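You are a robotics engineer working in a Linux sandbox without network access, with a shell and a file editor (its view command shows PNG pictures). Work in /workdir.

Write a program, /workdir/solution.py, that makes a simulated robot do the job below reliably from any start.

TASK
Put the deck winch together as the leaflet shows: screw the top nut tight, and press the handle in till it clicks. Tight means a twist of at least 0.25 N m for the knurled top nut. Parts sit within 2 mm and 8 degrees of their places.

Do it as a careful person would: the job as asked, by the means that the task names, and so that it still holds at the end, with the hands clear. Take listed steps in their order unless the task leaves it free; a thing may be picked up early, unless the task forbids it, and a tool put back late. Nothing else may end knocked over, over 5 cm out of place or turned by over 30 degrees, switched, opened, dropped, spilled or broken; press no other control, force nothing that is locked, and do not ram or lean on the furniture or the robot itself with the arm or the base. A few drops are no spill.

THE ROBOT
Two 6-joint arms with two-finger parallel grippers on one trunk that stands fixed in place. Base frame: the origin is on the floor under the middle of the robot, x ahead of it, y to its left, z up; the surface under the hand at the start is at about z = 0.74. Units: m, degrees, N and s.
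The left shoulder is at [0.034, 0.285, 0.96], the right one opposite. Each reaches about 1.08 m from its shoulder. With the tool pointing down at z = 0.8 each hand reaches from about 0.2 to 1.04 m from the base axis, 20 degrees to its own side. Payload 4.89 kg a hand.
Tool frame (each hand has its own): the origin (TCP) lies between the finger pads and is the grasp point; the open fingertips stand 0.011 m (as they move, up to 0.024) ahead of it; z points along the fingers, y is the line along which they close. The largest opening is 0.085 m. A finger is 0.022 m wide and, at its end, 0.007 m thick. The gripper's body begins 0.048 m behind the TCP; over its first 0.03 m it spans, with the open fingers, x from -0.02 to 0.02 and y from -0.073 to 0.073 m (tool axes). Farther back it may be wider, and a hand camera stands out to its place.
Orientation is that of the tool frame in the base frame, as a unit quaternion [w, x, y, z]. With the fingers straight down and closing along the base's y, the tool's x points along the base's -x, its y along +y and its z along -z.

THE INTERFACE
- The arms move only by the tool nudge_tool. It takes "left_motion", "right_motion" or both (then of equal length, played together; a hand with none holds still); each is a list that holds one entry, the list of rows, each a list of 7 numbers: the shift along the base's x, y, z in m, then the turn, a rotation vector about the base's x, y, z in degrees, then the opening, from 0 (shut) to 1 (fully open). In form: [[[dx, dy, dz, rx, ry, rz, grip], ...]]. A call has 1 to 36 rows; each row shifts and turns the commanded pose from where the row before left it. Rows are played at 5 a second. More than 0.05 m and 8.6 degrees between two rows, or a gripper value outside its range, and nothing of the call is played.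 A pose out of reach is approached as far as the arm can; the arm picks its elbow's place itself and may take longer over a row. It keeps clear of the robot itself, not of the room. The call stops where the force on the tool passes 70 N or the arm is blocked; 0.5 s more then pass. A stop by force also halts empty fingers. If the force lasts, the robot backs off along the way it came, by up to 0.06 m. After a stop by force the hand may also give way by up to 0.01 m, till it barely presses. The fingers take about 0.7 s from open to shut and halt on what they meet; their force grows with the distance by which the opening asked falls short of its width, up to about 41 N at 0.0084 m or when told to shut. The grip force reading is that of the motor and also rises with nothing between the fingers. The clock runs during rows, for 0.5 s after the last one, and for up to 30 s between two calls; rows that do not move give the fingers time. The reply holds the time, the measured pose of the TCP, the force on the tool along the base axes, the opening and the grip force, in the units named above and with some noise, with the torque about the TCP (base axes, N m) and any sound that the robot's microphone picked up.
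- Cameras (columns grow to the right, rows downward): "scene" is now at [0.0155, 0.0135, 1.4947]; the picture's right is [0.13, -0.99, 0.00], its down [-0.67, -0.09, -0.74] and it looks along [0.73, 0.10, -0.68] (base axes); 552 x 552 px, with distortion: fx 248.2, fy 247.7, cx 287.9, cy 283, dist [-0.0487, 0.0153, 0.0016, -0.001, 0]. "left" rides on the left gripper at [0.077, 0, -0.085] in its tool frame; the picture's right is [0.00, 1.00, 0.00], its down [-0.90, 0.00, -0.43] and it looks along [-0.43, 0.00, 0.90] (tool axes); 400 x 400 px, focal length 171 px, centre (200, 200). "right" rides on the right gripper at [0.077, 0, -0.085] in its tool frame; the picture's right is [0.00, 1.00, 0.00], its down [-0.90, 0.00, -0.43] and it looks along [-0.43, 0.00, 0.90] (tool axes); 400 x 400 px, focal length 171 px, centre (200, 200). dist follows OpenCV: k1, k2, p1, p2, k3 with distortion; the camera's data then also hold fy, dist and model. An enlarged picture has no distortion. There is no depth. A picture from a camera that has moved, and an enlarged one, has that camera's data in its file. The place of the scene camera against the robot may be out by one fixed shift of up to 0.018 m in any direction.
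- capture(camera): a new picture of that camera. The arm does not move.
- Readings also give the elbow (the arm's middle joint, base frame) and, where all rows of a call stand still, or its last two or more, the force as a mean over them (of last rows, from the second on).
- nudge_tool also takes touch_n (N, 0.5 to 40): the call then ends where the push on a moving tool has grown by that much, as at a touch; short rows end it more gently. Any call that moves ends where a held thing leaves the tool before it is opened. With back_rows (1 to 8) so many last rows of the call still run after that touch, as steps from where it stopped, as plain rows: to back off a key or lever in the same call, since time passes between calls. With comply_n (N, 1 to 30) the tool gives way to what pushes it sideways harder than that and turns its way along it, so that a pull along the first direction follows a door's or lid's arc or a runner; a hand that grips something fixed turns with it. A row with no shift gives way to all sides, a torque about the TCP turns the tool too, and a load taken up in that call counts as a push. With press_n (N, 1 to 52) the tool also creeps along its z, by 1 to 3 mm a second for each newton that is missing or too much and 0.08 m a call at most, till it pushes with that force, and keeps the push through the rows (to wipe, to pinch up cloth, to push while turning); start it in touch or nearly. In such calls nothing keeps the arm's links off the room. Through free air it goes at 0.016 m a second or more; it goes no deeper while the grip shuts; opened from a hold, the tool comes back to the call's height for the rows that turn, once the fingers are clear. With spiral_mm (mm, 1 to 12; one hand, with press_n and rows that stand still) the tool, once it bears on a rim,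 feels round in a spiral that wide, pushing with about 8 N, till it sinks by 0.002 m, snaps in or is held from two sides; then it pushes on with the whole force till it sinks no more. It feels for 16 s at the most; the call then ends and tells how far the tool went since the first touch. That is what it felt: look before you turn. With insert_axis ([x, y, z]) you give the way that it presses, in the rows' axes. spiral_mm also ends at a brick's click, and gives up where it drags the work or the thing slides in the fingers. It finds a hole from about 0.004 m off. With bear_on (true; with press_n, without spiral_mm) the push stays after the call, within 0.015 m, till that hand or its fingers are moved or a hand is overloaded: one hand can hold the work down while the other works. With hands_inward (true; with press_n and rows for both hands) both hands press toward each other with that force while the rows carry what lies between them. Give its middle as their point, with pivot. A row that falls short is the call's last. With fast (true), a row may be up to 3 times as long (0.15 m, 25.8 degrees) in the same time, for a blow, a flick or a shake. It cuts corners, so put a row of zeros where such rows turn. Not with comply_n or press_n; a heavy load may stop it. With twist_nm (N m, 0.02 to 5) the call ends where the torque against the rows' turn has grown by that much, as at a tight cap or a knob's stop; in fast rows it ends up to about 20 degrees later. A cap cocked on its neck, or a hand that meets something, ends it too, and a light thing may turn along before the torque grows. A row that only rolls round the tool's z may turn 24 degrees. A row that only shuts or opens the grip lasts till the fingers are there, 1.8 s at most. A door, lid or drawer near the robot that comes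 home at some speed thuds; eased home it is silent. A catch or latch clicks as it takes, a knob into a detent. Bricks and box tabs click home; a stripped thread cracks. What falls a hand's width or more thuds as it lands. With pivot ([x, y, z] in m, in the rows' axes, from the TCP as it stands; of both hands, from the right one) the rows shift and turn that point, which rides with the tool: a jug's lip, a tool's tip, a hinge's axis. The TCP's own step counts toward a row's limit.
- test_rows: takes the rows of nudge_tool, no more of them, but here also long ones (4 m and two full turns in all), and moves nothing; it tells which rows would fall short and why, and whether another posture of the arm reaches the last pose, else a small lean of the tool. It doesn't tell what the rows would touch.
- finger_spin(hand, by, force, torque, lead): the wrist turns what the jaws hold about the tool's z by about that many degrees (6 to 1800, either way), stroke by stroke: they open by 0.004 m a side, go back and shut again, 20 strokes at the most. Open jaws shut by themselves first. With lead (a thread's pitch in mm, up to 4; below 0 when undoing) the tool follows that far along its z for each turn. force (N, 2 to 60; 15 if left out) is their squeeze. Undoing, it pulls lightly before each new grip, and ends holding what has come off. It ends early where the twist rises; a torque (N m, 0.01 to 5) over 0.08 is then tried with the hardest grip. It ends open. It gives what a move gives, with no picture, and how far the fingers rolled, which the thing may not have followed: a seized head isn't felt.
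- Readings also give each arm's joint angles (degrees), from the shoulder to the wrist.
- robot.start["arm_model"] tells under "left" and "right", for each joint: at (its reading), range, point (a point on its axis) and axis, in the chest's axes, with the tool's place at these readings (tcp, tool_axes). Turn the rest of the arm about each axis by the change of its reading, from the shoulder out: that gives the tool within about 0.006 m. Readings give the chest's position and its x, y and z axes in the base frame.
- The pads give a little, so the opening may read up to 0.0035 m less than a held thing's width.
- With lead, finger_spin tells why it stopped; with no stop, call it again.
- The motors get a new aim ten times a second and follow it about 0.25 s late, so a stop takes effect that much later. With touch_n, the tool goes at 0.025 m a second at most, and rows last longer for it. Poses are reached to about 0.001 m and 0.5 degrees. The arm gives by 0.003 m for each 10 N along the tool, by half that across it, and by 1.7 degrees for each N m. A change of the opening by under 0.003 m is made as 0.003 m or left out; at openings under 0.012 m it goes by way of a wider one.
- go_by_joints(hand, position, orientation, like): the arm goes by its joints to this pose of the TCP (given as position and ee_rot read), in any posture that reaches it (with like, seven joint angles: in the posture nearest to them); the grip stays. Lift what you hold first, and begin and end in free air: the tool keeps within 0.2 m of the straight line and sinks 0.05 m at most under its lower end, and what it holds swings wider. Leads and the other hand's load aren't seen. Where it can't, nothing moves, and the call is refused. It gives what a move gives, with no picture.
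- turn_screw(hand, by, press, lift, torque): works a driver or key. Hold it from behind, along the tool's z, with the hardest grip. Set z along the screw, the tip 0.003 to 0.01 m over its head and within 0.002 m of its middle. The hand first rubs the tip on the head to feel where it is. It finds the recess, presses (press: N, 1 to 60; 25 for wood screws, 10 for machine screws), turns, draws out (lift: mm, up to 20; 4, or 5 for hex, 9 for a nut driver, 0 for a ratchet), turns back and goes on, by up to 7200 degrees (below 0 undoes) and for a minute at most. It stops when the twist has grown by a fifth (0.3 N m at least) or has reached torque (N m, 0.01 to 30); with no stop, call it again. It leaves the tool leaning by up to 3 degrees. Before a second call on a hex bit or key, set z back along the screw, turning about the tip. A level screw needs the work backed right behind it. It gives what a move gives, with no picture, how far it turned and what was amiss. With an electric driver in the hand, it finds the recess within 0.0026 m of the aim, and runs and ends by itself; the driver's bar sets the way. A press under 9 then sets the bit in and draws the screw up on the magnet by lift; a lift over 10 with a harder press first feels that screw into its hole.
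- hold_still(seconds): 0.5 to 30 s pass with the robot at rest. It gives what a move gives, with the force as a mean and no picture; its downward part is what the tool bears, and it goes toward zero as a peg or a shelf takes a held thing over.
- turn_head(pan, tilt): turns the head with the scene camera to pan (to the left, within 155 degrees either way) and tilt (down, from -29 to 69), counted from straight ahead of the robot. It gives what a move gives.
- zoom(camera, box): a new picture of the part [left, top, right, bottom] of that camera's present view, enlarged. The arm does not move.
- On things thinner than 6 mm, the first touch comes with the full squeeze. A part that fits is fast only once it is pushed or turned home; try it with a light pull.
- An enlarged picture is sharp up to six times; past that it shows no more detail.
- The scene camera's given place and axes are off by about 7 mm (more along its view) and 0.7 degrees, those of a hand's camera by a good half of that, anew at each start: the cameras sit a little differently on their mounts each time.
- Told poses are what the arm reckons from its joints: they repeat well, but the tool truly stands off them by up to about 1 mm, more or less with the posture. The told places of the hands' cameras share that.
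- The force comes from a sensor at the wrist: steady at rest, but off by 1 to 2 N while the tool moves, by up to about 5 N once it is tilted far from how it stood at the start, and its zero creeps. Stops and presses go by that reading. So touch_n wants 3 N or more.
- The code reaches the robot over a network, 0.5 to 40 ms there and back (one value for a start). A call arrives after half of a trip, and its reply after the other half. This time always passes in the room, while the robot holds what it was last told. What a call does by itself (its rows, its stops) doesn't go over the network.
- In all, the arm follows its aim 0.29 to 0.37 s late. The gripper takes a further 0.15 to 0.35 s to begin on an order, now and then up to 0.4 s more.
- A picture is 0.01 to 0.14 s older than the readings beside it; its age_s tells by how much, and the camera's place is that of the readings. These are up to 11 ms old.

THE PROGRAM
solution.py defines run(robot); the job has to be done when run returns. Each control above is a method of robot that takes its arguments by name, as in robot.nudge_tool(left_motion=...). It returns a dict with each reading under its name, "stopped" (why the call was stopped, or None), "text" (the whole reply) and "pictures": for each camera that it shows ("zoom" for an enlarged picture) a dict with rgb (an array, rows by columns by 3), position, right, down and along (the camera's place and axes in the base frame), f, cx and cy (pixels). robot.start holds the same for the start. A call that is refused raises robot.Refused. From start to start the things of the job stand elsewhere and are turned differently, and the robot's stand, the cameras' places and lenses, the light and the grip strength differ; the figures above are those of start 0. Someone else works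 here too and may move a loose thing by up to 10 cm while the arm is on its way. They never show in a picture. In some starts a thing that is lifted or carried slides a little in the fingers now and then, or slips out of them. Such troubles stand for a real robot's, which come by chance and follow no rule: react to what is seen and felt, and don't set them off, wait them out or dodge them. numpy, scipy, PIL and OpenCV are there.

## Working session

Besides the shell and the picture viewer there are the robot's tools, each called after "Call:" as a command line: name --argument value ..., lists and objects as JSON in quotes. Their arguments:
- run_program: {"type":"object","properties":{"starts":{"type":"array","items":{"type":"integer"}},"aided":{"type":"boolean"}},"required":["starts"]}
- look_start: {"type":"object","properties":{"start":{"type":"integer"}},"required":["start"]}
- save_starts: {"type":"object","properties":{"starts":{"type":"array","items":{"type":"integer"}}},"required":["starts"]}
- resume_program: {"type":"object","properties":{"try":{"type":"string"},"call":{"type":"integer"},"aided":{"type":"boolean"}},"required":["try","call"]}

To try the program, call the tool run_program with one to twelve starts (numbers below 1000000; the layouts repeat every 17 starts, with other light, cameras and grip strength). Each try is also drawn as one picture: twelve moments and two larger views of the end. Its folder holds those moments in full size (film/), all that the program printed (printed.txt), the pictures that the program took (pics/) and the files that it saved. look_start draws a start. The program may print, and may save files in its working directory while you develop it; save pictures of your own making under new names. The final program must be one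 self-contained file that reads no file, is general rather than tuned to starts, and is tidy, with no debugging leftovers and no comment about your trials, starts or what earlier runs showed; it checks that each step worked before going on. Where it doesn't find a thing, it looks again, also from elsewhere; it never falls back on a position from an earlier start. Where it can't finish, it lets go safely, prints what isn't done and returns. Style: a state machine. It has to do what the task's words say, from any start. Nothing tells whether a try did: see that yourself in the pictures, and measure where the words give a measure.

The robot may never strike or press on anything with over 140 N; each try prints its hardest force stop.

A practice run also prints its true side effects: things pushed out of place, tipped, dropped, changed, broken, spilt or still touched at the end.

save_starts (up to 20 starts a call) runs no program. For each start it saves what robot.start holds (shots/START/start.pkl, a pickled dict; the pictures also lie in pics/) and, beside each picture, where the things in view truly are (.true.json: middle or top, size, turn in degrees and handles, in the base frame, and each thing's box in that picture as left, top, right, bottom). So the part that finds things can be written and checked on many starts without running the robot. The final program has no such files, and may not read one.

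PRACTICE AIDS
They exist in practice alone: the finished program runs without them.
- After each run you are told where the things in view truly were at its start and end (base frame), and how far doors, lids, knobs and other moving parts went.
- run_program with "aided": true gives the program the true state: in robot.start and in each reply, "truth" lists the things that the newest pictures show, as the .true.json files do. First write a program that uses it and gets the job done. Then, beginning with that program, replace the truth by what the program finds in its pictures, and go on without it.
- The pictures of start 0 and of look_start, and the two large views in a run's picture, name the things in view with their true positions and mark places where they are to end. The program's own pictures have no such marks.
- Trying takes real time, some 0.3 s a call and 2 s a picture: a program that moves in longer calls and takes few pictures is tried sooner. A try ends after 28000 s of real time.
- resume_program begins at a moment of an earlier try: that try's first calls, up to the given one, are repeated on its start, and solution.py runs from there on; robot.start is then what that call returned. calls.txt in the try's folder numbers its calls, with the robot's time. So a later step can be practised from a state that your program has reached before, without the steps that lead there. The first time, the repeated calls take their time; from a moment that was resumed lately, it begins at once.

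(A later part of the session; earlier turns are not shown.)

```bash
cd /workdir && cat src/c_vision.py src/c_wfind.py
```

```text
# ---------------------------------------------------------------- pictures

# Colours as soft ranges of (lightness, warmth, greenness), each counted from the bench top's.
ANY, NEUTRAL = (-9, -8, 8, 9), (-0.11, -0.06, 0.03, 0.08)
COLOURS = {'dark': ((-9, -8, -0.3, 0), (-0.2, -0.1, 0.45, 0.6), NEUTRAL),
           'black': ((-9, -8, -0.45, -0.2), (0, 0.1, 0.33, 0.45), NEUTRAL),
           'steel': ((-0.65, -0.4, 8, 9), (0.06, 0.13, 0.32, 0.45), NEUTRAL),
           'white': ((-0.15, 0.1, 8, 9), (0.13, 0.2, 0.42, 0.5), NEUTRAL),
           'paper': ((-0.9, -0.55, 8, 9), (0.13, 0.2, 0.42, 0.5), NEUTRAL),
           'wood': (ANY, (0.4, 0.48, 0.7, 0.8), (-0.06, -0.02, 0.05, 0.09)),
           'brown': (ANY, (0.5, 0.68, 1.05, 1.2), (-0.12, -0.07, 0.02, 0.05)),
           'brass': (ANY, (0.7, 0.85, 8, 9), (0, 0.03, 0.11, 0.15)),
           'gold': (ANY, (0.45, 0.7, 8, 9), (0.06, 0.11, 8, 9)),
           'red': (ANY, (0.45, 0.7, 8, 9), (-9, -8, -0.17, -0.1))}
CHANNELS = np.float32([[1 / 3, 1 / 3, 1 / 3], [1, 0, -1], [-0.5, 1, -0.5]])


def sample(image, pixels):
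    pixels = np.asarray(pixels, np.float32)
    return cv2.remap(image, pixels[..., 0], pixels[..., 1], cv2.INTER_LINEAR)


def spread_out(weights, count):
    """Indices of about so many items, evenly spaced by weight."""
    total = np.cumsum(weights)
    return np.searchsorted(total, (np.arange(count) + 0.5) / count * total[-1]) if len(total) else np.zeros(0, int)


class View:
    """A picture and the pose of the camera that took it."""

    def __init__(self, rgb, focal, centre, frame, screens=()):
        self.rgb, self.focal, self.centre, self.frame = rgb, focal, np.array(centre, float), frame
        self.screens = screens
        self.width = len(rgb)
        self.bench_tint, self.colour_weight, self.height_doubt = np.zeros(3, np.float32), 0.8, 0
        self._colours, self._depths, self._shrunk = {}, {}, {}

    @property
    def eye(self):
        return self.frame[:3, 3]

    def project(self, points):
        local = within(self.frame, points)
        depth = np.maximum(local[..., 2], MM)
        return self.focal * local[..., :2] / depth[..., None] + self.centre, depth

    def ray(self, pixels):
        slopes = (np.asarray(pixels) - self.centre) / self.focal
        return np.concatenate([slopes, np.ones_like(slopes[..., :1])], -1) @ self.frame[:3, :3].T

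    def at_height(self, pixels, height):
        ray = self.ray(pixels)
        return self.eye + ray * (height - self.eye[2]) / ray[..., 2:]

    def pixels_per_metre(self, point):
        return self.focal / self.project(point)[1]

    def holds(self, pixels, border=2):
        return ((pixels > border) & (pixels < self.width - 1 - border)).all(-1)

    def shrunk(self, body, pixels):
        """The picture made so small that a body spans about so many pixels."""
        width = 20 * round(self.width * pixels / (body.shape.size * self.pixels_per_metre(body.middle)) / 20)
        if not 30 < width < 0.8 * self.width:
            return self
        if width not in self._shrunk:
            scale = width / self.width
            small = View(cv2.resize(self.rgb, (width, width), interpolation=cv2.INTER_AREA), self.focal * scale,
                         (self.centre + 0.5) * scale - 0.5, self.frame, self.screens)
            small.bench_tint, small.colour_weight = self.bench_tint, self.colour_weight
            self._shrunk[width] = small
        return self._shrunk[width]

    @cached_property
    def tint(self):
        return cv2.GaussianBlur(np.log(self.rgb.astype(np.float32) + 20) @ CHANNELS.T, (0, 0), 0.9)

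    def balance(self, known=None):
        """Takes the bench top's tint, which is the commonest bluish one, as the zero of all colours."""
        tints = self.tint[::4, ::4].reshape(-1, 3)
        if known is None:
            warmth = np.sort(tints[:, 1])[:len(tints) // 2]
            window = len(warmth) // 3
            commonest = warmth[np.argmin(warmth[window:] - warmth[:-window]) + window // 2]
            known = np.median(tints[abs(tints[:, 1] - commonest) < 0.03], 0)
        self.bench_tint = known
        return known

    def colour(self, name):
        """How well each pixel agrees with a named colour, from 0 to 1."""
        if name not in self._colours:
            relative = (self.tint - self.bench_tint).transpose(2, 0, 1)
            self._colours[name] = np.prod([np.minimum(ramp(channel, a, b), ramp(channel, d, c))
                                           for channel, (a, b, c, d) in zip(relative, COLOURS[name])], 0)
        return self._colours[name]

    @cached_property
    def gradients(self):
        """Each pixel's edge energy, and the same resolved along twice the edge's angle."""
        weighted = self.tint * np.float32([1, 1.6, 1.6])
        across, down = (cv2.Sobel(weighted, -1, *order, scale=1 / 8) for order in ((1, 0), (0, 1)))
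        return np.dstack([(across ** 2 + down ** 2).sum(2), (across ** 2 - down ** 2).sum(2), 2 * (across * down).sum(2)])

    @cached_property
    def faint(self):
        """The energy below which an edge counts for little."""
        return 0.018 ** 2 + 6 * float(np.percentile(self.gradients[::3, ::3, 0], 30))

    @cached_property
    def grain(self):
        return self.gradients[..., 1:] / (self.gradients[..., :1] + self.faint)

    @cached_property
    def soft_grain(self):
        return cv2.GaussianBlur(self.grain, (0, 0), 1.2)

    def depth_map(self, body):
        """Coarse depths of a body's near side: the map, its corner and the size of a cell."""
        pixels, depth = self.project(body.points)
        cell = max(1.0, 1.5 * body.shape.spacing * self.focal / max(depth.min(), 0.05))
        pixels = np.clip(pixels, -2 * cell, self.width + 2 * cell)
        corner = pixels.min(0) - 2 * cell
        cells = ((pixels - corner) / cell).astype(int)
        depths = np.full(cells.max(0) + 3, 9, np.float32)
        np.minimum.at(depths.reshape(-1), cells[:, 0] * depths.shape[1] + cells[:, 1], depth.astype(np.float32))
        return cv2.dilate(depths, cv2.getStructuringElement(cv2.MORPH_CROSS, (3, 3))), corner, cell

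    def visible(self, points, own=None, others=()):
        """Which points are in the picture and hidden by neither a body nor the hand."""
        pixels, depth = self.project(points)
        seen = self.holds(pixels)
        for body in others:
            if body not in self._depths:
                self._depths[body] = self.depth_map(body) if self.holds(self.project(body.points[::9])[0]).any() else None
        maps = [(self._depths[body], body) for body in others if self._depths[body]]
        for (depths, corner, cell), body in maps + ([(self.depth_map(own), own)] if own else []):
            cells = np.clip(((pixels - corner) / cell).astype(int), 0, np.array(depths.shape) - 1)
            seen &= depth < depths[cells[:, 0], cells[:, 1]] + 2 * body.shape.spacing
        for frame, low, high in self.screens:
            eye = within(frame, self.eye)
            bounds = (np.array([low, high])[:, None] - eye) / (within(frame, points) - eye + 1e-9)
            seen &= bounds.min(0).max(1) > np.minimum(bounds.max(0).min(1), 1)
        return seen


class Outline:
    """What a body would show in a view: points on its edges and on its faces."""

    def __init__(self, body, view, others=(), count=160):
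        shape, eye = body.shape, within(body.frame, view.eye)
        one, other = (((eye - shape.edge_points) * side).sum(1) > 0 for side in shape.edge_sides)
        edges = np.flatnonzero((one != other) | (one & shape.sharp))
        shown = length(np.cross(shape.edge_steps[edges], unit(eye - shape.edge_points[edges])))
        edges = edges[spread_out(shown, count)]
        facing = (unit(eye - shape.points) * shape.normals).sum(1)
        skyward = ramp(shape.normals @ body.frame[2, :3], -0.02, 0.6)
        faces = spread_out(np.maximum(facing, 0) * np.where(shape.colours == 'steel', skyward + 1e-3, 1), count // 2)

        points = carry(body.frame, np.r_[shape.edge_points[edges], shape.points[faces]])
        seen = view.visible(points, body, others)
        edges, faces = edges[seen[:len(edges)]], faces[seen[len(edges):]]
        self.view, self.share = view, seen[-(count // 2):].mean()
        self.points, face_points = np.split(points[seen], [len(edges)])
        self.pixels, self.face_pixels = view.project(self.points)[0], view.project(face_points)[0]
        self.face_colours = shape.colours[faces]
        along = unit(view.project(self.points + shape.edge_steps[edges] @ body.frame[:3, :3].T)[0] - self.pixels)
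        self.normals = along[:, ::-1] * [1, -1]
        self.doubled = np.c_[self.normals[:, 0] ** 2 - self.normals[:, 1] ** 2, 2 * self.normals.prod(1)]

    @property
    def usable(self):
        return len(self.points) >= 8 and len(self.face_pixels) >= 4

    def agreement(self, shifts=np.zeros((1, 2)), soft=False):
        """How well the edges and the colours match the picture, for each shift in pixels."""
        if not self.usable:
            return np.zeros((2, len(shifts)))
        grain = sample(self.view.soft_grain if soft else self.view.grain, self.pixels[:, None] + shifts)
        colours = [sample(self.view.colour(name), self.face_pixels[self.face_colours == name][:, None] + shifts)
                   for name in set(self.face_colours)]
        return np.array([(grain * self.doubled[:, None]).sum(2).mean(0), np.concatenate(colours).mean(0)])

    def score(self, shifts=np.zeros((1, 2)), soft=False):
        edges, colours = self.agreement(shifts, soft)
        return (edges + 0.15) * (1 - self.view.colour_weight * (1 - colours)) * ramp(self.share, 0, 0.4)

    def matches(self, reach):
        """For each edge point, the nearest good edge of the picture within so many pixels, and a weight."""
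        steps = np.arange(-np.ceil(reach) - 1, np.ceil(reach) + 2)
        lines = self.pixels[:, None] + steps[:, None] * self.normals[:, None]
        aside = self.normals[:, None, ::-1] * [1.5, -1.5]
        energy = np.mean([sample(self.view.gradients, lines + side * aside) for side in (-1, 0, 1)], 0)
        aligned = (energy[..., 1:] * self.doubled[:, None]).sum(2)
        height = np.sqrt(np.maximum(energy[..., 0] + aligned, 0))
        before, here, after = height[:, :-2], height[:, 1:-1], height[:, 2:]
        quality = np.maximum(aligned / (energy[..., 0] + 2 * self.view.faint), 0)[:, 1:-1]
        quality *= (here >= before) & (here > after)
        best = np.arange(len(lines)), (quality * np.exp(-(steps[1:-1] / reach) ** 2)).argmax(1)
        offsets = steps[1:-1][best[1]] + ((after - before) / np.maximum(2 * (2 * here - before - after), 1e-9))[best].clip(-1, 1)
        return self.pixels + offsets[:, None] * self.normals, quality[best]


def rate(body, views, others=()):
    """The body with its score over the views that show it."""
    outlines = [Outline(body, view, others) for view in views]
    weights = [outline.share + 0.15 for outline in outlines]
    return Body(body.shape, body.frame, float(np.average([outline.score()[0] for outline in outlines], weights=weights)))


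def freedom(shifts, turns, axes=np.eye(4)):
    """The ways in which a fit may move a body: so many mm along and degrees about three axes."""
    return np.kron(np.eye(2), axes[:3, :3]) * np.r_[np.array(shifts) * MM, np.radians(turns)]


ON_THE_LEVEL = freedom((20, 20, 0), (0, 0, 30))
ANY_WAY = freedom((20, 20, 10), (20, 20, 20))


def fit(body, views, ways, others=(), reaches=(5, 4, 3, 2, 2)):
    """Moves a body till its edges lie on those of the pictures."""
    pivot, start, amounts = body.middle, body, np.zeros(6)
    for reach in reaches:
        outlines = [outline for view in views if (outline := Outline(body, view, others, 240)).usable]
        found = [(outline, within(body.frame, outline.points), *outline.matches(reach)) for outline in outlines]
        for slack in reach, reach / 2, reach / 3:
            stiffness, pull = 8 * np.eye(6), -8 * amounts
            for outline, local, targets, weights in found:
                view, points = outline.view, carry(body.frame, local)
                pixels, depth = view.project(points)
                gaps = ((targets - pixels) * outline.normals).sum(1)
                outward = ((pixels - view.centre) * outline.normals).sum(1)
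                slopes = np.c_[view.focal * outline.normals, -outward] / depth[:, None] @ view.frame[:3, :3].T
                rows = np.c_[slopes, np.cross(points - body.middle, slopes)] @ ways
                weighted = rows.T * (weights / (1 + (gaps / slack) ** 2))
                stiffness += weighted @ rows
                pull += weighted @ gaps
            amounts = amounts + np.linalg.solve(stiffness, pull)
            motion = ways @ amounts
            body = start.moved(shift(motion[:3]) @ turn_about(pivot, np.degrees(motion[3:])))
    return rate(body, views, others)


def slide(body, view, reach, others=()):
    """The body at its best place within a level distance, keeping its attitude."""
    span = min(reach * view.pixels_per_metre(body.middle), 90)
    steps = np.arange(-np.ceil(span / 1.5), np.ceil(span / 1.5) + 1) * 1.5
    shifts = np.stack(np.meshgrid(steps, steps), -1).reshape(-1, 2)
    scores = Outline(body, view, others, 90).score(shifts, soft=True)
    place = view.at_height(view.project(body.middle)[0] + shifts[scores.argmax()], body.middle[2])
    return Body(body.shape, shift(place - body.middle) @ body.frame, float(scores.max()))


def best_of(bodies, count=None):
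    ranked = sorted(bodies, key=lambda body: -body.score)
    return ranked[:count] if count else ranked[0]

# ---------------------------------------------------------------- recognising things

UPRIGHT = [(0, 0)]
TUMBLED = {**dict.fromkeys((AXLE, GEAR, WASHER, BEARING, SPACER, RING, NUT), [(30, 0), (90, 0)]),
           PAWL: [(90, PAWL_TAPER)], DRUM: [(111, 0), (20, 0)],
           HANDLE: [(0, 0), (90, 0), (-90, 0), (45, 0), (-45, 0), (0, 15), (40, 15), (-40, 15)]}
GREYS = ('dark', 'black', 'steel', 'white', 'paper')
LIKELY, SURE = 0.45, 0.7
MAT = np.array([(-0.405, -0.595), (0.35, 0.595)])


def attitudes(shape, tips):
    """Turns that tip a shape by given angles about its x and its y, and then head it every way."""
    for roll, pitch in tips:
        for yaw in range(0, 360 if roll or pitch else max(shape.period, 1), 10 if shape.size > 0.15 else 15):
            yield turn(yaw * Z) @ turn(pitch * Y) @ turn(roll * X)


def levels(place, radius, bodies):
    """The heights of the low, level surfaces near a place."""
    tops = [body.points[(body.shape.normals @ body.frame[2, :3] > 0.99) & (length(body.points[:, :2] - place[:2]) < radius), 2]
            for body in bodies if length(body.middle - place) < body.shape.size + radius]
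    heights = np.concatenate(tops + [[TABLE]])
    return heights[heights < TABLE + 0.06]


def inside_mat(places, base):
    """How far places lie inside the mat to which the winch base is bolted."""
    offsets = places[..., :2] - base.frame[:2, 3]
    return np.minimum(offsets - MAT[0], MAT[1] - offsets).min(-1)


def spots(view, shapes, known):
    """The middles of the patches of some shapes' colour on the mat that no known body accounts for."""
    colour, radius = shapes[0].cue, min(min(shape.size / 7, 0.01 if shape is HANDLE else 0.05) for shape in shapes)
    places = view.at_height((np.indices((80, 80)).T.reshape(-1, 2) + 0.5) * view.width / 80, TABLE + radius)
    free = view.visible(places, others=[body for body in known if body.shape is LEAFLET])
    free &= (abs(places[:, :2] - [0.72, 0]) < [0.45, 0.72]).all(1)
    covered = np.zeros(view.rgb.shape[:2], np.uint8)
    for body in known:
        if body.shape is BASE:
            free &= inside_mat(places, body) > radius
        compact = body.shape.size < 0.1 or body.shape is DRUM
        pixels = view.project(body.points[compact | np.isin(body.shape.colours, GREYS if colour in GREYS else colour)])[0]
        if len(pixels := np.int32(pixels[view.holds(pixels, 0)])):
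            dots = np.zeros_like(covered)
            dots[pixels[:, 1], pixels[:, 0]] = 1
            if compact:
                cv2.fillConvexPoly(dots, cv2.convexHull(pixels), 1)
            girth = 2 * int(min(body.shape.spacing * view.pixels_per_metre(body.middle), 20)) + 5
            covered |= cv2.dilate(dots, np.ones((girth, girth), np.uint8))
    free = cv2.resize(np.float32(free).reshape(80, 80), covered.shape) * (1 - covered)
    blur = max(1.5, 0.7 * radius * view.pixels_per_metre(np.median(places, 0)))
    density = cv2.GaussianBlur(view.colour(colour) * free, (0, 0), min(blur, 40))
    for _ in range(6):
        _, peak, _, pixel = cv2.minMaxLoc(density)
        if peak < 0.17:
            return
        yield np.array(pixel, float)
        cv2.circle(density, pixel, int(3.5 * blur), 0, -1)


def covers(bodies, view, pixel):
    return any(length(view.project(body.points)[0] - pixel).min() < 6 for body in bodies)


def refine(body, views, ways, others):
    """Fits a body to shrunk pictures first, and then to finer ones."""
    for pixels in 80, 260:
        body = fit(body, [view.shrunk(body, pixels) for view in views], ways, others, (3, 3, 2, 2))
    return body


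def recognise(shape, tips, pixel, view, others):
    """The best fit of a shape, tipped in one of the given ways, to what lies at a pixel."""
    guesses = []
    level = levels(view.at_height(pixel, TABLE + 0.02), 0.008, others).max()
    for attitude in attitudes(shape, tips):
        points = carry(attitude, shape.points)
        patch = points[(shape.colours == shape.cue) & (shape.normals @ attitude[2, :3] > 0.3)].mean(0)
        foot = TABLE if shape.size > 0.15 else level
        guesses.append(Body(shape, shift(view.at_height(pixel, foot + patch[2] - points[:, 2].min()) - patch) @ attitude))
    small = view.shrunk(guesses[0], 60)
    slid = [slide(guess, small, 0.2 * shape.size, others) for guess in guesses]
    ways = ANY_WAY if tips is not UPRIGHT or shape is HANDLE else freedom((20, 20, view.height_doubt), (0, 0, 30))
    best = best_of(refine(guess, [view], ways, others) for guess in best_of(slid, 4))
    return best if tips is UPRIGHT or shape is HANDLE else Body(shape, best.frame, 0.87 * best.score)


@cache
def clash(one, other):
    """Whether two bodies claim the same room."""
    if length(one.middle - other.middle) > (one.shape.size + other.shape.size) / 2:
        return False
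    small, large = sorted((one, other), key=lambda body: body.shape.size)
    return np.median(KDTree(large.points).query(small.points[::7])[0]) < 0.004 + 0.08 * small.shape.size


def distinct(bodies, wanted):
    """The likeliest of the bodies, no more than are wanted and none that clashes with a better one."""
    kept = []
    for body in sorted(bodies, key=lambda body: -body.score):
        if (body.score > LIKELY and not any(clash(body, other) for other in kept)
                and sum(other.shape is body.shape for other in kept) < wanted.count(body.shape)):
            kept.append(body)
    return kept


def take_stock(wanted, views, known):
    """Finds as many of the wanted shapes, which share a colour, as the views show."""
    shapes, found = list(dict.fromkeys(wanted)), []
    trials = [(shape, UPRIGHT) for shape in shapes] + [(shape, TUMBLED[shape]) for shape in shapes if shape in TUMBLED]
    seeds = [(view, pixel) for view in views for pixel in spots(view, shapes, known)]
    for (shape, tips), (view, pixel) in itertools.product(trials, seeds):
        sure = [body for body in found if body.score > SURE and (tips is not UPRIGHT or body.shape is shape)]
        if sum(body.shape is shape for body in sure) < wanted.count(shape) and not covers(sure, view, pixel):
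            found = distinct(found + [recognise(shape, tips, pixel, view, known)], wanted)
    return found
```

```bash
cd /workdir && cat src/d_reach.py src/e_arm.py
```

```text
# ---------------------------------------------------------------- reach and clearance

WIDEST = 0.085
TRUNK = np.linspace([0.08, 0, 0.8], [0.08, 0, 1.5], 8)
JOINT_LIMITS = np.array([(-100, 100), (-60, 100), (7, 150), (-40, 190), (35, 145), (-168, 168)]).T


def links(joints, side):
    """The frames of the elbow, the first and the last wrist joint, and the tool."""
    pan, lift, bend, pitch, sway, roll = joints
    elbow = shift([0.06, 0.42 * side, 0.96]) @ turn(-side * pan * Z) @ turn(lift * Y) @ shift(0.425 * Z)
    wrist = elbow @ turn(bend * Y) @ shift(0.392 * Z) @ turn(-pitch * Y)
    flange = wrist @ shift([0.1, -0.134 * side, 0]) @ turn(side * (sway - 90) * X) @ turn(side * roll * Z)
    return elbow, wrist, flange, flange @ turn(180 * Y) @ shift(0.242 * Z)


def solve(tool, side):
    """The joint angles that bring the tool to a pose; out of reach, the elbow comes out straight."""
    x, y, z = carry(tool, -0.242 * Z) - [0.06, 0.42 * side, 0.96]
    out = np.sqrt(max(x * x + y * y - 0.134 ** 2, 0))
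    pan = heading([x, y]) + heading([out, 0.134 * side])
    hand = turn(-pan * Z)[:3, :3] @ tool[:3, :3] * [-1, 1, -1]
    dip = np.arctan2(hand[0, 2], hand[2, 2])
    out, z = out - 0.1 * np.cos(dip), z + 0.1 * np.sin(dip)
    bend = np.arccos(np.clip((out * out + z * z - 0.425 ** 2 - 0.392 ** 2) / (2 * 0.425 * 0.392), -1, 1))
    lift = np.arctan2(out, z) - np.arctan2(0.392 * np.sin(bend), 0.425 + 0.392 * np.cos(bend))
    sway, roll = np.arcsin(np.clip(-hand[1, 2], -1, 1)), np.arctan2(hand[1, 0], hand[1, 1])
    return np.degrees([-side * np.radians(pan), lift, bend, lift + bend - dip, np.pi / 2 + side * sway, side * roll])


def in_limits(joints):
    return bool(((joints > JOINT_LIMITS[0]) & (joints < JOINT_LIMITS[1])).all())


def strain(joints):
    """How awkward a posture is."""
    if not in_limits(joints):
        return np.inf
    return abs(joints[5]) / 500 + abs(joints[4] - 90) / 150 + 0.7 * ramp(joints[2], 35, 7)


def fingertip(opening):
    """How far the fingertips stand ahead of the TCP."""
    return np.sqrt(0.05715 ** 2 - (opening / 2 - 0.0064) ** 2) - 0.03345


def hand_boxes(opening):
    """The hand as boxes in the tool frame, each given by its low and its high corner."""
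    half, tip = opening / 2 / MM, fingertip(opening) / MM
    finger = [(-11, 11, half, half + 7.5, tip - 38, tip), (-12, 12, half, half + 13.5, tip - 45, tip - 6),
              (-18, 18, half, half + 31, tip - 62, tip - 39), (-20, 20, 0.6 * half + 1.5, max(half + 31, 69), -95, tip - 55)]
    boxes = finger + [(x0, x1, -y1, -y0, z0, z1) for x0, x1, y0, y1, z0, z1 in finger] + [
        (-20, 20, -42, 42, -100, -48), (-38, 38, -38, 38, -170, -98), (-57, -30, -15, 15, -120, -80),
        (65, 101, -16, 16, -116, -80), (38, 75, -16, 16, -126, -100)]
    return np.array(boxes).reshape(-1, 3, 2).transpose(0, 2, 1) * MM


def skeleton(joints, side):
    """Points along the forearm and the wrist, whose skin lies some 0.05 m from them."""
    elbow, wrist, flange, tool = links(joints, side)
    bones = [(elbow[:3, 3], wrist[:3, 3]), carry(wrist, [0.02 * side * Y, -0.134 * side * Y]),
             (carry(wrist, [-0.01, -0.134 * side, 0]), flange[:3, 3]), carry(tool, [-0.265 * Z, -0.19 * Z])]
    return np.concatenate([np.linspace(*bone, count) for bone, count in zip(bones, (9, 5, 4, 3))])


class Clutter:
    """The things that an arm has to keep clear of, how far off their places may be, and how low the hand may go."""

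    def __init__(self, bodies, other_arm, doubt=0.0, floor=TABLE):
        points = np.concatenate([body.points for body in bodies] + [[9 * Z]])
        self.points = points[points[:, 2] > floor + 0.5 * MM]
        self.tree, self.other_arm = KDTree(self.points), KDTree(np.r_[other_arm, TRUNK])
        self.base = next((body for body in bodies if body.shape is BASE), None)
        self.doubt, self.floor, self.horizon = doubt, floor, 0.03 + doubt

    def distance(self, points, radius=0.0):
        return self.tree.query(points, distance_upper_bound=self.horizon + radius)[0].min() - radius - self.doubt

    def hand_height(self, tool, opening):
        return tool[2, 3] + (hand_boxes(opening) * tool[2, :3]).min(1).sum(1).min() - self.floor

    def hand_gap(self, tool, opening):
        near = within(tool, self.points[self.tree.query_ball_point(carry(tool, -0.07 * Z), 0.115 + self.horizon)])
        near = np.ascontiguousarray(near.T, np.float32)
        return min(np.maximum(low[:, None] - near, near - high[:, None]).max(0).min(initial=self.horizon)
                   for low, high in np.float32(hand_boxes(opening))) - self.doubt

    def arm_gap(self, joints, side):
        bones, tool = skeleton(joints, side), links(joints, side)[-1]
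        extremes = np.r_[bones, carry(tool, [(0, 0, 0), (0.06, 0, -0.1), (0, 0.03, -0.06), (0, -0.03, -0.06)])]
        fence = np.maximum(inside_mat(extremes, self.base), extremes[:, 2] - TABLE - 0.25).min() if self.base else 1
        return min(self.distance(bones, 0.05), fence + 0.01, self.other_arm.query(extremes)[0].min() - 0.14)

    def body_gap(self, body):
        points = body.points[::len(body.points) // 400 + 1]
        return min(self.distance(points), points[:, 2].min() - self.floor)


# ---------------------------------------------------------------- one arm with its hand and camera

MOUNT = shift([0.077, 0, -0.085]) @ turn(-25.4 * Y) @ turn(90 * Z)
STILL = np.zeros(6)
BERTH = 0.016
PARKED = np.array([-27, -15, 105, 90, 90, 0.0])


class Trouble(Exception):
    """A step did not work out."""


def picture_frame(picture):
    axes = np.array([picture['right'], picture['down'], picture['along']]).T
    return pose(Rotation.from_matrix(axes).as_matrix(), picture['position'])


def enlarge(robot, camera, whole, point, span):
    """An enlarged picture of so many metres round a point, as the camera tells it."""
    half = np.clip(span / 2 * whole.pixels_per_metre(point), whole.width / 12, whole.width / 2)
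    middle = np.clip(whole.project(point)[0], half, whole.width - half)
    picture = robot.zoom(camera=camera, box=np.r_[middle - half, middle + half].tolist())['pictures']['zoom']
    return View(picture['rgb'], picture['f'], (picture['cx'] - 0.5, picture['cy'] - 0.5), picture_frame(picture))


class Arm:
    """Moves one arm. Its poses are true ones: the arm's own reckoning is put right by the calibration."""

    def __init__(self, robot, name, side):
        self.robot, self.name, self.side = robot, name, side
        self.reply = robot.start
        picture = robot.start['pictures'][name]
        self.lens = picture['rgb'], picture['f'], (picture['cx'], picture['cy'])
        self.aim = self.told
        self.opening = WIDEST
        self.mount, self.joint_errors, self.stand = MOUNT, np.zeros(6), np.eye(4)
        self.bench_tint = None
        self.load = self.partner = None
        self.tried = []

    def read(self, key):
        return np.asarray(self.reply[f'{self.name}_{key}'], float)

    @property
    def told(self):
        return pose(Rotation.from_quat(np.roll(self.read('ee_rot'), -1)).as_matrix(), self.read('position'))

    def true(self, told):
        return self.stand @ links(solve(told, self.side) + self.joint_errors, self.side)[-1]

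    @property
    def tool(self):
        return self.true(self.told)

    @property
    def joints(self):
        return solve(self.tool, self.side)

    @property
    def width(self):
        return float(np.clip(self.read('gripper_width'), 0, WIDEST))

    @property
    def held(self):
        return self.load.moved(self.tool)

    def reluctance(self, tool):
        """How awkward a pose is, the more so if poses like it have been tried time and again."""
        joints = solve(tool, self.side)
        likeness = sum(ramp(abs(joints - other).max(), 60, 0) for other in self.tried)
        return strain(joints) + 0.5 * max(likeness - 1, 0)

    def order(self, control, **options):
        """Runs a control whose end pose is not known beforehand."""
        self.reply = self.partner.reply = control(**options)
        self.aim = self.told
        if self.load and 'left the tool' in (self.reply['stopped'] or ''):
            raise Trouble(f'the {self.load.shape.name} slipped out of the hand')
        return self.reply

    def play(self, rows, **options):
        """Plays rows of shifts and turns; tells why they were stopped, if they were."""
        rows = [[*map(float, row), float(self.opening / WIDEST)] for row in rows]
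        for first in range(0, len(rows), 36):
            if self.order(self.robot.nudge_tool, **{f'{self.name}_motion': [rows[first:first + 36]]}, **options)['stopped']:
                break
        return self.reply['stopped']

    def follow(self, tools, **options):
        """Goes through a list of poses, one to a row."""
        aims = [self.aim] + [links(solve(inverse(self.stand) @ tool, self.side) - self.joint_errors, self.side)[-1]
                             for tool in tools]
        rows = [np.r_[after[:3, 3] - before[:3, 3], turn_between(before, after)] for before, after in zip(aims, aims[1:])]
        stopped = self.play(rows + [STILL, STILL], **options)
        if not stopped:
            lag = self.told[:3, 3] - aims[-1][:3, 3]
            if length(lag) > 5 * MM:
                return 'the arm fell short'
            trust = max(0.3, ramp(length(lag), MM, 2.5 * MM))
            self.aim = shift(trust * lag) @ turn_about(aims[-1][:3, 3], 0.3 * turn_between(aims[-1], self.told)) @ aims[-1]
        return stopped

    def glide(self, goal, step=0.012, **options):
        """Goes to a pose in a straight line."""
        start = self.true(self.aim)
        offset, twist = goal[:3, 3] - start[:3, 3], turn_between(start, goal)
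        count = int(np.ceil(max(length(offset) / step, length(twist) / 5, 1)))
        return self.follow([shift(offset * part) @ turn_about(start[:3, 3], twist * part) @ start
                            for part in np.arange(1, count + 1) / count], **options)

    def rise(self, height):
        """Goes straight up; after a press, the first go is partly spent on easing the arm."""
        goal = shift(height * Z) @ self.true(self.aim)
        return self.glide(goal) and self.glide(goal)

    def set_opening(self, opening):
        self.opening = float(np.clip(opening, 0, WIDEST))
        self.play([STILL] * 4)

    def gap(self, joints, clutter):
        tool = links(joints, self.side)[-1]
        return min(clutter.arm_gap(joints, self.side), clutter.hand_gap(tool, self.width),
                   clutter.hand_height(tool, self.width), clutter.body_gap(self.load.moved(tool)) if self.load else 1)

    def raised(self, joints, height):
        while links(joints, self.side)[-1][2, 3] < height and joints[1] > -40:
            joints = joints - [0, 1, 0, 1, 0, 0]
        return joints

    def spaced(self, start, end, fineness=1):
        """Postures from one to another, the first left out, near enough to each other for a row each."""
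        tools = [links(joints, self.side)[-1] for joints in np.linspace(start, end, 9)]
        rows = max(max(length(after[:3, 3] - before[:3, 3]) / 0.035, length(turn_between(before, after)) / 7)
                   for before, after in zip(tools, tools[1:]))
        return list(np.linspace(start, end, int(np.ceil(8 * rows * fineness)) + 1)[1:])

    def low_detours(self, start, end):
        """Ways between two postures, as lists of corners, that keep a load low over the bench as far as they can."""
        first, last = (links(joints, self.side)[-1][2, 3] for joints in (start, end))
        for climb, share, rise in itertools.product((0, 0.04, 0.09), (0.8, 0.55, 0.3), (0, 0.04)):
            via = links(start + share * (end - start), self.side)[-1]
            low = solve(shift((first + rise - via[2, 3]) * Z) @ via, self.side)
            if in_limits(low):
                yield [start, self.raised(start, first + rise), low,
                       self.raised(low, last + climb), self.raised(end, last + climb), end]

    def detours(self, start, end):
        """Ways between two postures, as lists of corners: low, over the loose things, higher still, and drawn in."""
        if self.load:
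            yield from self.low_detours(start, end)
        for height, far_height in (0.16, 0.16), (0.22, 0.22), (0.3, 0.3), (0.42, 0.42), (0, 0), (0.26, 0), (0, 0.26):
            yield [start, self.raised(start, TABLE + height), self.raised(end, TABLE + far_height), end]
        drawn_in = [np.r_[joints[0], -10, 100, joints[3] - joints[1] - joints[2] + 90, joints[4:]] for joints in (start, end)]
        for height, far_height in itertools.product((0.32, 0.17, 0), repeat=2):
            yield [start, self.raised(start, TABLE + height), *drawn_in, self.raised(end, TABLE + far_height), end]

    def ways_out(self, tool, clutter, shortest):
        """Straight ways of at least a length from a pose into the open, as lists of postures, the shortest first."""
        start, step = solve(tool, self.side), 0.012
        least = min(self.gap(start, clutter), 0.01) - 1.5 * MM
        level = [unit(np.cross(turn(yaw * Z)[:3, :3] @ tool[:3, 1], Z)) for yaw in range(0, 360, 45)]
        ways = [(unit(direction), [start]) for direction in [Z] + [aside + up * Z for up in (1.5, 0.4, 0) for aside in level]]
        while ways:
            direction, way = ways.pop(0)
            gap, onward = self.gap(way[-1], clutter), solve(shift(step * len(way) * direction) @ tool, self.side)
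            if gap > BERTH + 5 * MM and step * len(way) > shortest:
                yield way
                if len(way) == 1:
                    return
            elif gap > least and in_limits(onward) and len(way) < 20:
                ways.append((direction, way + [onward]))

    def route(self, goal, clutter, exits=(0, 0.15)):
        """Postures on a way to a pose that keeps the arm, the hand and its load clear of everything, or None."""
        @cache
        def clear(start, end):
            postures = self.spaced(start, end, fineness=3)
            return all(self.gap(joints, clutter) > BERTH for joints in postures[::-5] + postures)

        for lengths in itertools.product(exits, repeat=2):
            ends = [list(itertools.islice(self.ways_out(tool, clutter, shortest), 3))
                    for tool, shortest in zip((self.tool, goal), lengths)]
            for way_out, way_in in itertools.product(*ends):
                for corners in self.detours(way_out[-1], way_in[-1]):
                    legs = [(start, end) for start, end in zip(corners, corners[1:]) if length(end - start)]
                    if all(clear(tuple(start), tuple(end)) for start, end in legs[-1:] + legs):
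                        return way_out + [joints for leg in legs for joints in self.spaced(*leg) + [leg[1]]] + way_in[::-1]
        return None

    def travel(self, goal, clutter):
        postures = self.route(goal, clutter)
        if not postures:
            raise Trouble(f'there is no clear way for the {self.name} arm')
        stopped = self.follow([links(joints, self.side)[-1] for joints in postures[1:]])
        nearly_there = length((self.tool - goal)[:3, 3]) < 0.012 and length(self.read('wrist_force')) < 6
        if self.reply['stopped'] or stopped and not nearly_there:
            raise Trouble(f'the {self.name} arm was stopped on its way: {stopped}')

    def camera(self, tool):
        """What the camera's view would be like at a pose of the tool, with both hands in its way."""
        screens = [(tool, *box) for box in hand_boxes(self.width)[:9]]
        if self.partner.load:
            screens += [(self.partner.tool, *box) for box in hand_boxes(self.partner.width)]
        return View(*self.lens, tool @ self.mount, screens)

    def photograph(self, point, span, colour_weight=0.8):
        whole = self.camera(self.tool)
        view = enlarge(self.robot, self.name, whole, point, span)
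        view.told = pose((view.frame @ inverse(MOUNT))[:3, :3], self.read('position'))
        view.frame, view.screens, view.colour_weight = self.true(view.told) @ self.mount, whole.screens, colour_weight
        self.bench_tint = view.balance(self.bench_tint)
        return view
```

```bash
cd /workdir && cat src/f_bench.py
```

```text
# ---------------------------------------------------------------- knowing the bench

def find_screw(view, guess):
    """The pixel of the middle of a pale screw head near a point of the brown plate, or None."""
    steps = np.arange(-40, 41) * 0.4
    across, along = np.meshgrid(steps, steps)
    pale = -sample(view.tint[..., 1], view.project(guess + np.dstack([across, along, 0 * across]) * MM)[0])
    smooth = cv2.GaussianBlur(pale, (0, 0), 6)[26:-26, 26:-26]
    middle = steps[26:][list(cv2.minMaxLoc(smooth)[3])]
    for _ in range(3):
        radius = np.hypot(across - middle[0], along - middle[1])
        head, plate = pale[radius < 4], pale[(radius > 6.8) & (radius < 8.5)]
        weights = ramp((pale - np.median(plate)) / max(np.median(head) - np.median(plate), 0.2), 0.3, 0.7) * (radius < 7.5)
        if weights.sum() < 1:
            return None
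        middle = np.array([np.average(across, weights=weights), np.average(along, weights=weights)])
    pixel = view.project(guess + np.r_[middle, 0] * MM)[0]
    return pixel if head.min() - plate.max() > 0.08 and view.holds(pixel, 12) else None


def sight_line(yaw, tilt):
    """A frame whose z looks down, tilted toward a heading."""
    return turn(yaw * Z) @ turn((180 - tilt) * Y)


def vantages(point, distances):
    """Tool poses from which a hand's camera sees a point, each with its line of sight."""
    for distance, yaw, tilt, lean in itertools.product(distances, range(0, 360, 30), (0, 15, 30, 45, 62), (0, -20)):
        hand, sight = sight_line(yaw, tilt + lean), sight_line(yaw, tilt)[:3, 2]
        yield shift(point - distance * sight - carry(hand, MOUNT[:3, 3])) @ hand, sight


def along(yaw, tilt):
    """The wish for a certain line of sight."""
    return lambda sight, tool: angle(sight, sight_line(yaw, tilt)[:3, 2]) / 40


def across(view, point):
    """The wish for a line of sight that crosses that of another picture."""
    return lambda sight, tool: abs(angle(sight, point - view.eye) - 45) / 25 + angle(sight, -Z) / 120


def patch(middle, half):
    """Points over a level square."""
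    return middle + half * np.array(list(itertools.product((-1, -0.3, 0.3, 1), (-1, -0.3, 0.3, 1), [0])))


def reversed_leaflet(body):
    return Body(body.shape, body.frame @ turn(180 * Z))


def rightside_up(body):
    """The same body in a frame whose z points up where either end will do, and whose y is level if it is round."""
    frame = body.frame
    if frame[2, 2] < 0 and body.shape not in (DRUM, HANDLE):
        frame = frame @ turn_about(body.shape.middle, 180 * X)
    if body.shape.period == ROUND:
        frame = frame @ turn(heading(frame[2, :3]) * Z)
    return Body(body.shape, frame, body.score)


def settle(body, views, others):
    """Fits a part to crossing views; one that stands or lies on a known surface is put exactly on it."""
    sight = unit(body.middle - views[0].eye)
    foot = body.points[:, 2].min()
    trials = [body.moved(shift(sight * (height - foot) / sight[2])) for height in TABLE + np.arange(0, 0.06, 0.003)]
    trials = [rate(trial, [view.shrunk(body, 70) for view in views], others) for trial in trials]
    free = rightside_up(best_of(refine(trial, views, ANY_WAY, others) for trial in [body] + best_of(trials, 2)))
    up = free.frame[2, :3]
    on_its_flank = turn(np.sign(up[1]) * (90 + PAWL_TAPER) * Z)[:3, 0] if body.shape is PAWL else up * [1, 1, 0]
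    for resting, tolerance in (free.axis, 4), (free.frame[:3, :3] @ on_its_flank, 8):
        if angle(resting, Z) < tolerance and body.shape is not HANDLE:
            level = free.moved(turn_about(free.middle, unit(np.cross(resting, Z)) * angle(resting, Z)))
            drop = min(levels(free.middle, body.shape.size / 2, others) - level.points[:, 2].min(), key=abs)
            return fit(level.moved(shift(drop * Z * (abs(drop) < 2 * MM))), views, ON_THE_LEVEL, others)
    return free


KINDS = (DRUM,), (HANDLE,), (SPACER,), (NUT, GEAR), (RING, BEARING), (WASHER,), (AXLE, PAWL)


class Bench:
    """What is known of the things on the bench, and the looking that keeps it true."""

    def __init__(self, robot):
        self.robot = robot
        self.arms = left, right = Arm(robot, 'left', 1), Arm(robot, 'right', -1)
        left.partner, right.partner = right, left
        self.base = None
        self.furniture, self.loose, self.fitted, self.mirages = [], [], [], []
        self.doubt, self.floor = 0.02, TABLE + 0.12

    def bodies(self, *without):
        return [body for body in [self.base] + self.furniture + self.loose + self.fitted if body and body not in without]

    def clutter(self, arm, *without):
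        """What an arm has to avoid. The other arm counts as parked unless it holds something."""
        other = arm.partner
        joints = other.joints if other.load else PARKED
        bones = np.r_[skeleton(joints, other.side), carry(links(joints, other.side)[-1], [-0.03 * Z, 0.05 * X - 0.1 * Z])]
        unsure = [reversed_leaflet(body) for body in self.furniture if body.shape is LEAFLET and self.doubt]
        return Clutter(self.bodies(*without) + unsure + ([other.held] if other.load else []), bones, self.doubt, self.floor)

    def park(self, arm):
        if abs(arm.joints - PARKED).max() > 3:
            arm.travel(links(PARKED, arm.side)[-1], self.clutter(arm))

    def go(self, arm, goal):
        if not arm.partner.load:
            self.park(arm.partner)
        arm.travel(goal, self.clutter(arm))

    def look(self, points, span, wish, arms=None, without=(), distances=(0.18, 0.25, 0.33, 0.42)):
        """A picture of some points from the free place that shows them and best meets a wish about the line of sight."""
        middle, probes = (points.min(0) + points.max(0)) / 2, points[::len(points) // 60 + 1] + 2 * MM * Z
        clutter = {arm: self.clutter(arm) for arm in arms or self.arms}
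        others, numbers = self.bodies(*without), itertools.count()
        options = sorted((wish(sight, tool) + ramp(joints[2], 22, 7) + length(joints - arm.joints) / 400
                          + length(tool[:3, 3] - middle), next(numbers), arm, tool, False)
                         for arm in clutter for tool, sight in vantages(middle, distances)
                         if in_limits(joints := solve(tool, arm.side)))
        while options:
            cost, number, arm, tool, judged = heapq.heappop(options)
            if judged and arm.route(tool, clutter[arm]):
                self.go(arm, tool)
                return arm.photograph(middle, span)
            if not judged and arm.gap(solve(tool, arm.side), clutter[arm]) > BERTH + 7 * MM:
                hidden = 1 - arm.camera(tool).visible(probes, others=others).mean()
                heapq.heappush(options, (cost + 2.5 * hidden, number, arm, tool, True))
        raise Trouble('no camera gets a view of the place')

    def look_at(self, body, wish, margin=0.04):
        size = body.shape.size
        return self.look(body.points, size + margin, wish, without=[body], distances=np.array([0.16, 0.23, 0.31]) + size / 2)

    def overview(self, pan, tilt):
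        """Finds the base and what stands round it with the head's camera."""
        self.robot.turn_head(pan=pan, tilt=tilt)
        picture = self.robot.capture(camera='scene')['pictures']['scene']
        whole = View(picture['rgb'], picture['f'], (picture['cx'], picture['cy']), picture_frame(picture))
        view = enlarge(self.robot, 'scene', whole, np.array([0.78, 0, TABLE + 0.04]), 1.2)
        view.balance()
        view.colour_weight, view.height_doubt = 0.6, 12
        found = []
        for shapes in [BASE], [BOARD], [LEAFLET, LEAFLET]:
            found += take_stock(shapes, [view], found)
        if found and found[0].shape is BASE:
            self.base, *self.furniture = [body.moved(shift((TABLE - body.frame[2, 3]) * Z)) for body in found]
        return len(found) == 4

    def sight_screws(self, arm, yaw, tilt):
        """Pictures the base, moves the known things to where it shows, and lists the screws seen."""
        wanted = sight_line(yaw * arm.side, tilt)
        view = self.look(patch(carry(self.base.frame, 0.025 * Z), 0.07), 0.25 + self.doubt, arms=[arm],
                         wish=lambda sight, tool: (angle(sight, wanted[:3, 2]) + angle(tool[:3, 1], wanted[:3, 1])) / 40,
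                         distances=(0.22, 0.28, 0.34))
        seen = refine(slide(self.base, view.shrunk(self.base, 100), 0.01 + 2 * self.doubt), [view], ON_THE_LEVEL, ())
        if seen.score < LIKELY:
            return []
        self.furniture = [body.moved(shift(seen.middle - self.base.middle)) for body in self.furniture]
        self.base = seen
        return [(arm, view, carry(seen.frame, screw), pixel) for screw in SCREWS
                if (pixel := find_screw(view, carry(seen.frame, screw))) is not None]

    def calibrate(self, sightings):
        """Finds the base exactly, and with it the errors of the cameras' mounts and of the joints."""
        guess = Body(BASE, shift(self.base.frame[:3, 3]) @ turn(wrap(heading(self.base.frame[:3, 0]), 180) * Z))
        screws = [SCREWS[length(carry(guess.frame, SCREWS) - place).argmin()] for _, _, place, _ in sightings]
        spreads = np.array([99, 99, 99, 0.5] + 2 * (3 * [6] + 3 * [0.6] + 5 * [0.08]))

        def misfits(unknowns):
            self.base = Body(BASE, guess.frame @ shift(np.r_[unknowns[:2], 0] * MM) @ turn(unknowns[2] * Z))
            for arm, errors in zip(self.arms, unknowns[4:].reshape(2, -1)):
                arm.stand, arm.mount = shift(unknowns[3] * MM * Z), shift(errors[:3] * MM) @ MOUNT @ turn(errors[3:6])
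                arm.joint_errors = np.r_[errors[6:], 0]
            for arm, view in {sighting[:2] for sighting in sightings}:
                view.frame = arm.true(view.told) @ arm.mount
            gaps = [view.project(carry(self.base.frame, screw))[0] - pixel
                    for screw, (_, view, _, pixel) in zip(screws, sightings)]
            return np.r_[unknowns / spreads, np.ravel(gaps) / 0.25]

        solution = least_squares(misfits, 0 * spreads, loss='soft_l1', f_scale=2)
        fitting = length(misfits(solution.x)[len(spreads):].reshape(-1, 2)) < 4
        self.furniture = [body.moved(shift(self.base.middle - guess.middle)) for body in self.furniture]
        views, yaw = {sighting[1] for sighting in sightings}, heading(self.base.frame[:3, 0])
        frames = [shift(self.base.frame[:3, 3]) @ turn(wrap(yaw + quarter, 180) * Z) for quarter in (0, 90)]
        self.base = Body(BASE, best_of(rate(Body(SEATS, frame), views) for frame in frames).frame)
        witnesses = [sighting[0] for sighting, fits in zip(sightings, fitting) if fits]
        return all(witnesses.count(arm) >= 13 for arm in self.arms)

    def survey(self):
        """Measures the furniture; only a view from the side tells for sure which way a leaflet leans."""
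        for index, body in enumerate(self.furniture):
            leaning, side = body.shape is LEAFLET, np.sign(body.middle[1] - self.base.middle[1])
            view = self.look_at(body, along(50 * side, 45) if leaning else along(0, 15), margin=0.1)
            guesses = [body, reversed_leaflet(body)] if leaning else [body]
            self.furniture[index] = best_of(refine(guess, [view], ON_THE_LEVEL, self.bodies(body)) for guess in guesses)
        self.doubt = 0.0

    def sweep(self, yaw, tilt):
        """Pictures of the whole work area."""
        tiles = [(-0.27, 0.4), (-0.03, 0.4), (0.16, 0.36), (0.19, 0.12), (-0.03, 0.14), (-0.27, 0.14)]
        return [self.look(patch(carry(self.base.frame, [x, y * arm.side, 0.02]), 0.06), 0.36, along(yaw * arm.side, tilt),
                          [arm], distances=(0.3, 0.36, 0.42)) for arm in self.arms for x, y in tiles]

    def rounds(self, place):
        """Ever wider sets of pictures in which to look for something last known at a place."""
        if place is not None:
            area = patch(np.r_[place[:2], TABLE + 0.02], 0.06)
            yield [self.look(area, 0.32, along(0, 0), distances=(0.26, 0.32, 0.38))]
            yield [self.look(area, 0.3, along(yaw, 35), distances=(0.26, 0.32, 0.38)) for yaw in (80, -80)]
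        yield self.sweep(0, 0)
        area = patch(carry(self.base.frame, [0.08, 0, 0.02]), 0.06)
        yield [self.look(area, 0.32, along(yaw, 35), distances=(0.26, 0.32, 0.38)) for yaw in (80, -80)]
        yield self.sweep(-60, 30)

    def search(self, wanted, place=None):
        """Looks for parts, again and from elsewhere, till as many lie known on the bench as are wanted."""
        for views in self.rounds(place):
            for kind in KINDS:
                self.identify([shape for shape in wanted if shape in kind], views)
                if HANDLE in kind and not any(body.shape is REST for body in self.furniture):
                    self.furniture += take_stock([REST], views, self.bodies())
            if not self.missing(wanted):
                break
        self.floor = TABLE

    def identify(self, wanted, views):
        """Takes a closer look at the patches in the views that are most like the wanted parts, till all are found."""
        visited = []
        for tipped in [True] if HANDLE in wanted else [False, True]:
            missing = self.missing(wanted)
            leads = [recognise(shape, TUMBLED[shape] if tipped else UPRIGHT, pixel, view, self.bodies())
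                     for view in views if missing for pixel in spots(view, missing, self.bodies()) for shape in set(missing)]
            most_looks = len(visited) + len(missing) + 2
            for lead in sorted(leads, key=lambda lead: -lead.score):
                size, missing = lead.shape.size, self.missing(wanted)
                taken = visited + [body.middle for body in self.loose if body.shape in wanted]
                if (lead.shape in missing and lead.score > (0.3 if tipped else 0.38) and len(visited) < most_looks
                        and all(length((lead.middle - place)[:2]) > min(size / 3, 0.03) for place in taken)):
                    visited.append(lead.middle)
                    closer = self.look_at(lead, along(0, 0), margin=0.04 + size / 2)
                    self.loose += [body for body in take_stock(missing, [closer], self.bodies())
                                   if closer.holds(closer.project(body.points)[0]).mean() > 0.85
                                   and not any(other.shape is body.shape and clash(body, other) for other in self.mirages)]

    def missing(self, wanted):
        return [shape for shape in dict.fromkeys(wanted) for _ in range(wanted.count(shape) - len(self.lying(shape)))]

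    def lying(self, shape):
        return [body for body in self.loose if body.shape is shape]

    def study(self, part):
        """Measures a part from close by. Gives it at its true place, or None if it is not there."""
        others = self.bodies(part)
        views = [self.look_at(part, along(0, 0))]
        seen = refine(slide(part, views[0].shrunk(part, 80), 0.012, others), views, ON_THE_LEVEL, others)
        if seen.score < SURE:
            seen = best_of([seen] + take_stock([part.shape], views, others))
        if seen.score > 0.8 * LIKELY:
            views.append(self.look_at(part, across(views[0], seen.middle)))
            seen = settle(seen, views, others)
        if 0.8 * LIKELY < seen.score < SURE:
            seen = best_of([seen] + [settle(rival, views[::-1], others) for rival in take_stock([part.shape], views[1:], others)])
        self.loose.remove(part)
        if seen.score < LIKELY:
            self.mirages.append(part)
            return None
        self.loose.insert(0, seen)
        return seen

    def load_unmoved(self, arm):
        """Whether, as far as the hand's own camera can tell, the held part sits as it was taken."""
        held, tool, others = arm.held, arm.tool, self.bodies()
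        view = arm.photograph(held.middle, held.shape.size + 0.025, colour_weight=0.2)
        if Outline(held, view, others).share < 0.4:
            return True
        sight = unit(held.middle - view.eye)
        axes = pose(np.array([np.cross(tool[:3, 1], sight), tool[:3, 1], sight]).T)
        small = view.shrunk(held, 70)
        slips = [rate(held.moved(shift(offset * MM * axes[:3, 0])), [small], others) for offset in range(-8, 9)]
        seen = best_of(refine(guess, [view], freedom((10, 2, 0), (2, 5, 2), axes), others) for guess in (held, best_of(slips)))
        return seen.score > LIKELY and close_to(seen, held, 1.2 * MM, 4)

    def gauge_load(self, arm):
        """Measures with both hands' cameras how the held part sits in the fingers."""
        held, tool, others, size = arm.held, arm.tool, self.bodies(), arm.load.shape.size
        views = [arm.photograph(held.middle, size + 0.04, colour_weight=0.2)]
        views.append(self.look(held.points, size + 0.04, across(views[0], held.middle), [arm.partner],
                               distances=np.array([0.2, 0.27, 0.34]) + size / 2))
        small, pads = [view.shrunk(held, 40) for view in views], carry(tool, 0.015 * Z)
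        slips = [rate(held.moved(shift(tool[:3, :3] @ [x, 0, z] * MM) @ turn_about(pads, tilt * tool[:3, 1])), small, others)
                 for x, z, tilt in itertools.product(range(-8, 9, 2), range(-4, 11, 2), range(-30, 31, 10))]
        held = best_of(refine(guess, views, ANY_WAY, others) for guess in [held] + best_of(slips, 4))
        if held.shape is HANDLE:
            hub = held.points[length(held.points - held.frame[:3, 3]) < 0.035]
            for yaw in -90, 10:
                with contextlib.suppress(Trouble):
                    views.append(self.look(hub, 0.11, along(yaw * arm.partner.side, 62), [arm.partner]))
            held = fit(refine(held, views, ANY_WAY, others), views, ANY_WAY, others)
        self.park(arm.partner)
        return held.moved(inverse(tool))
```

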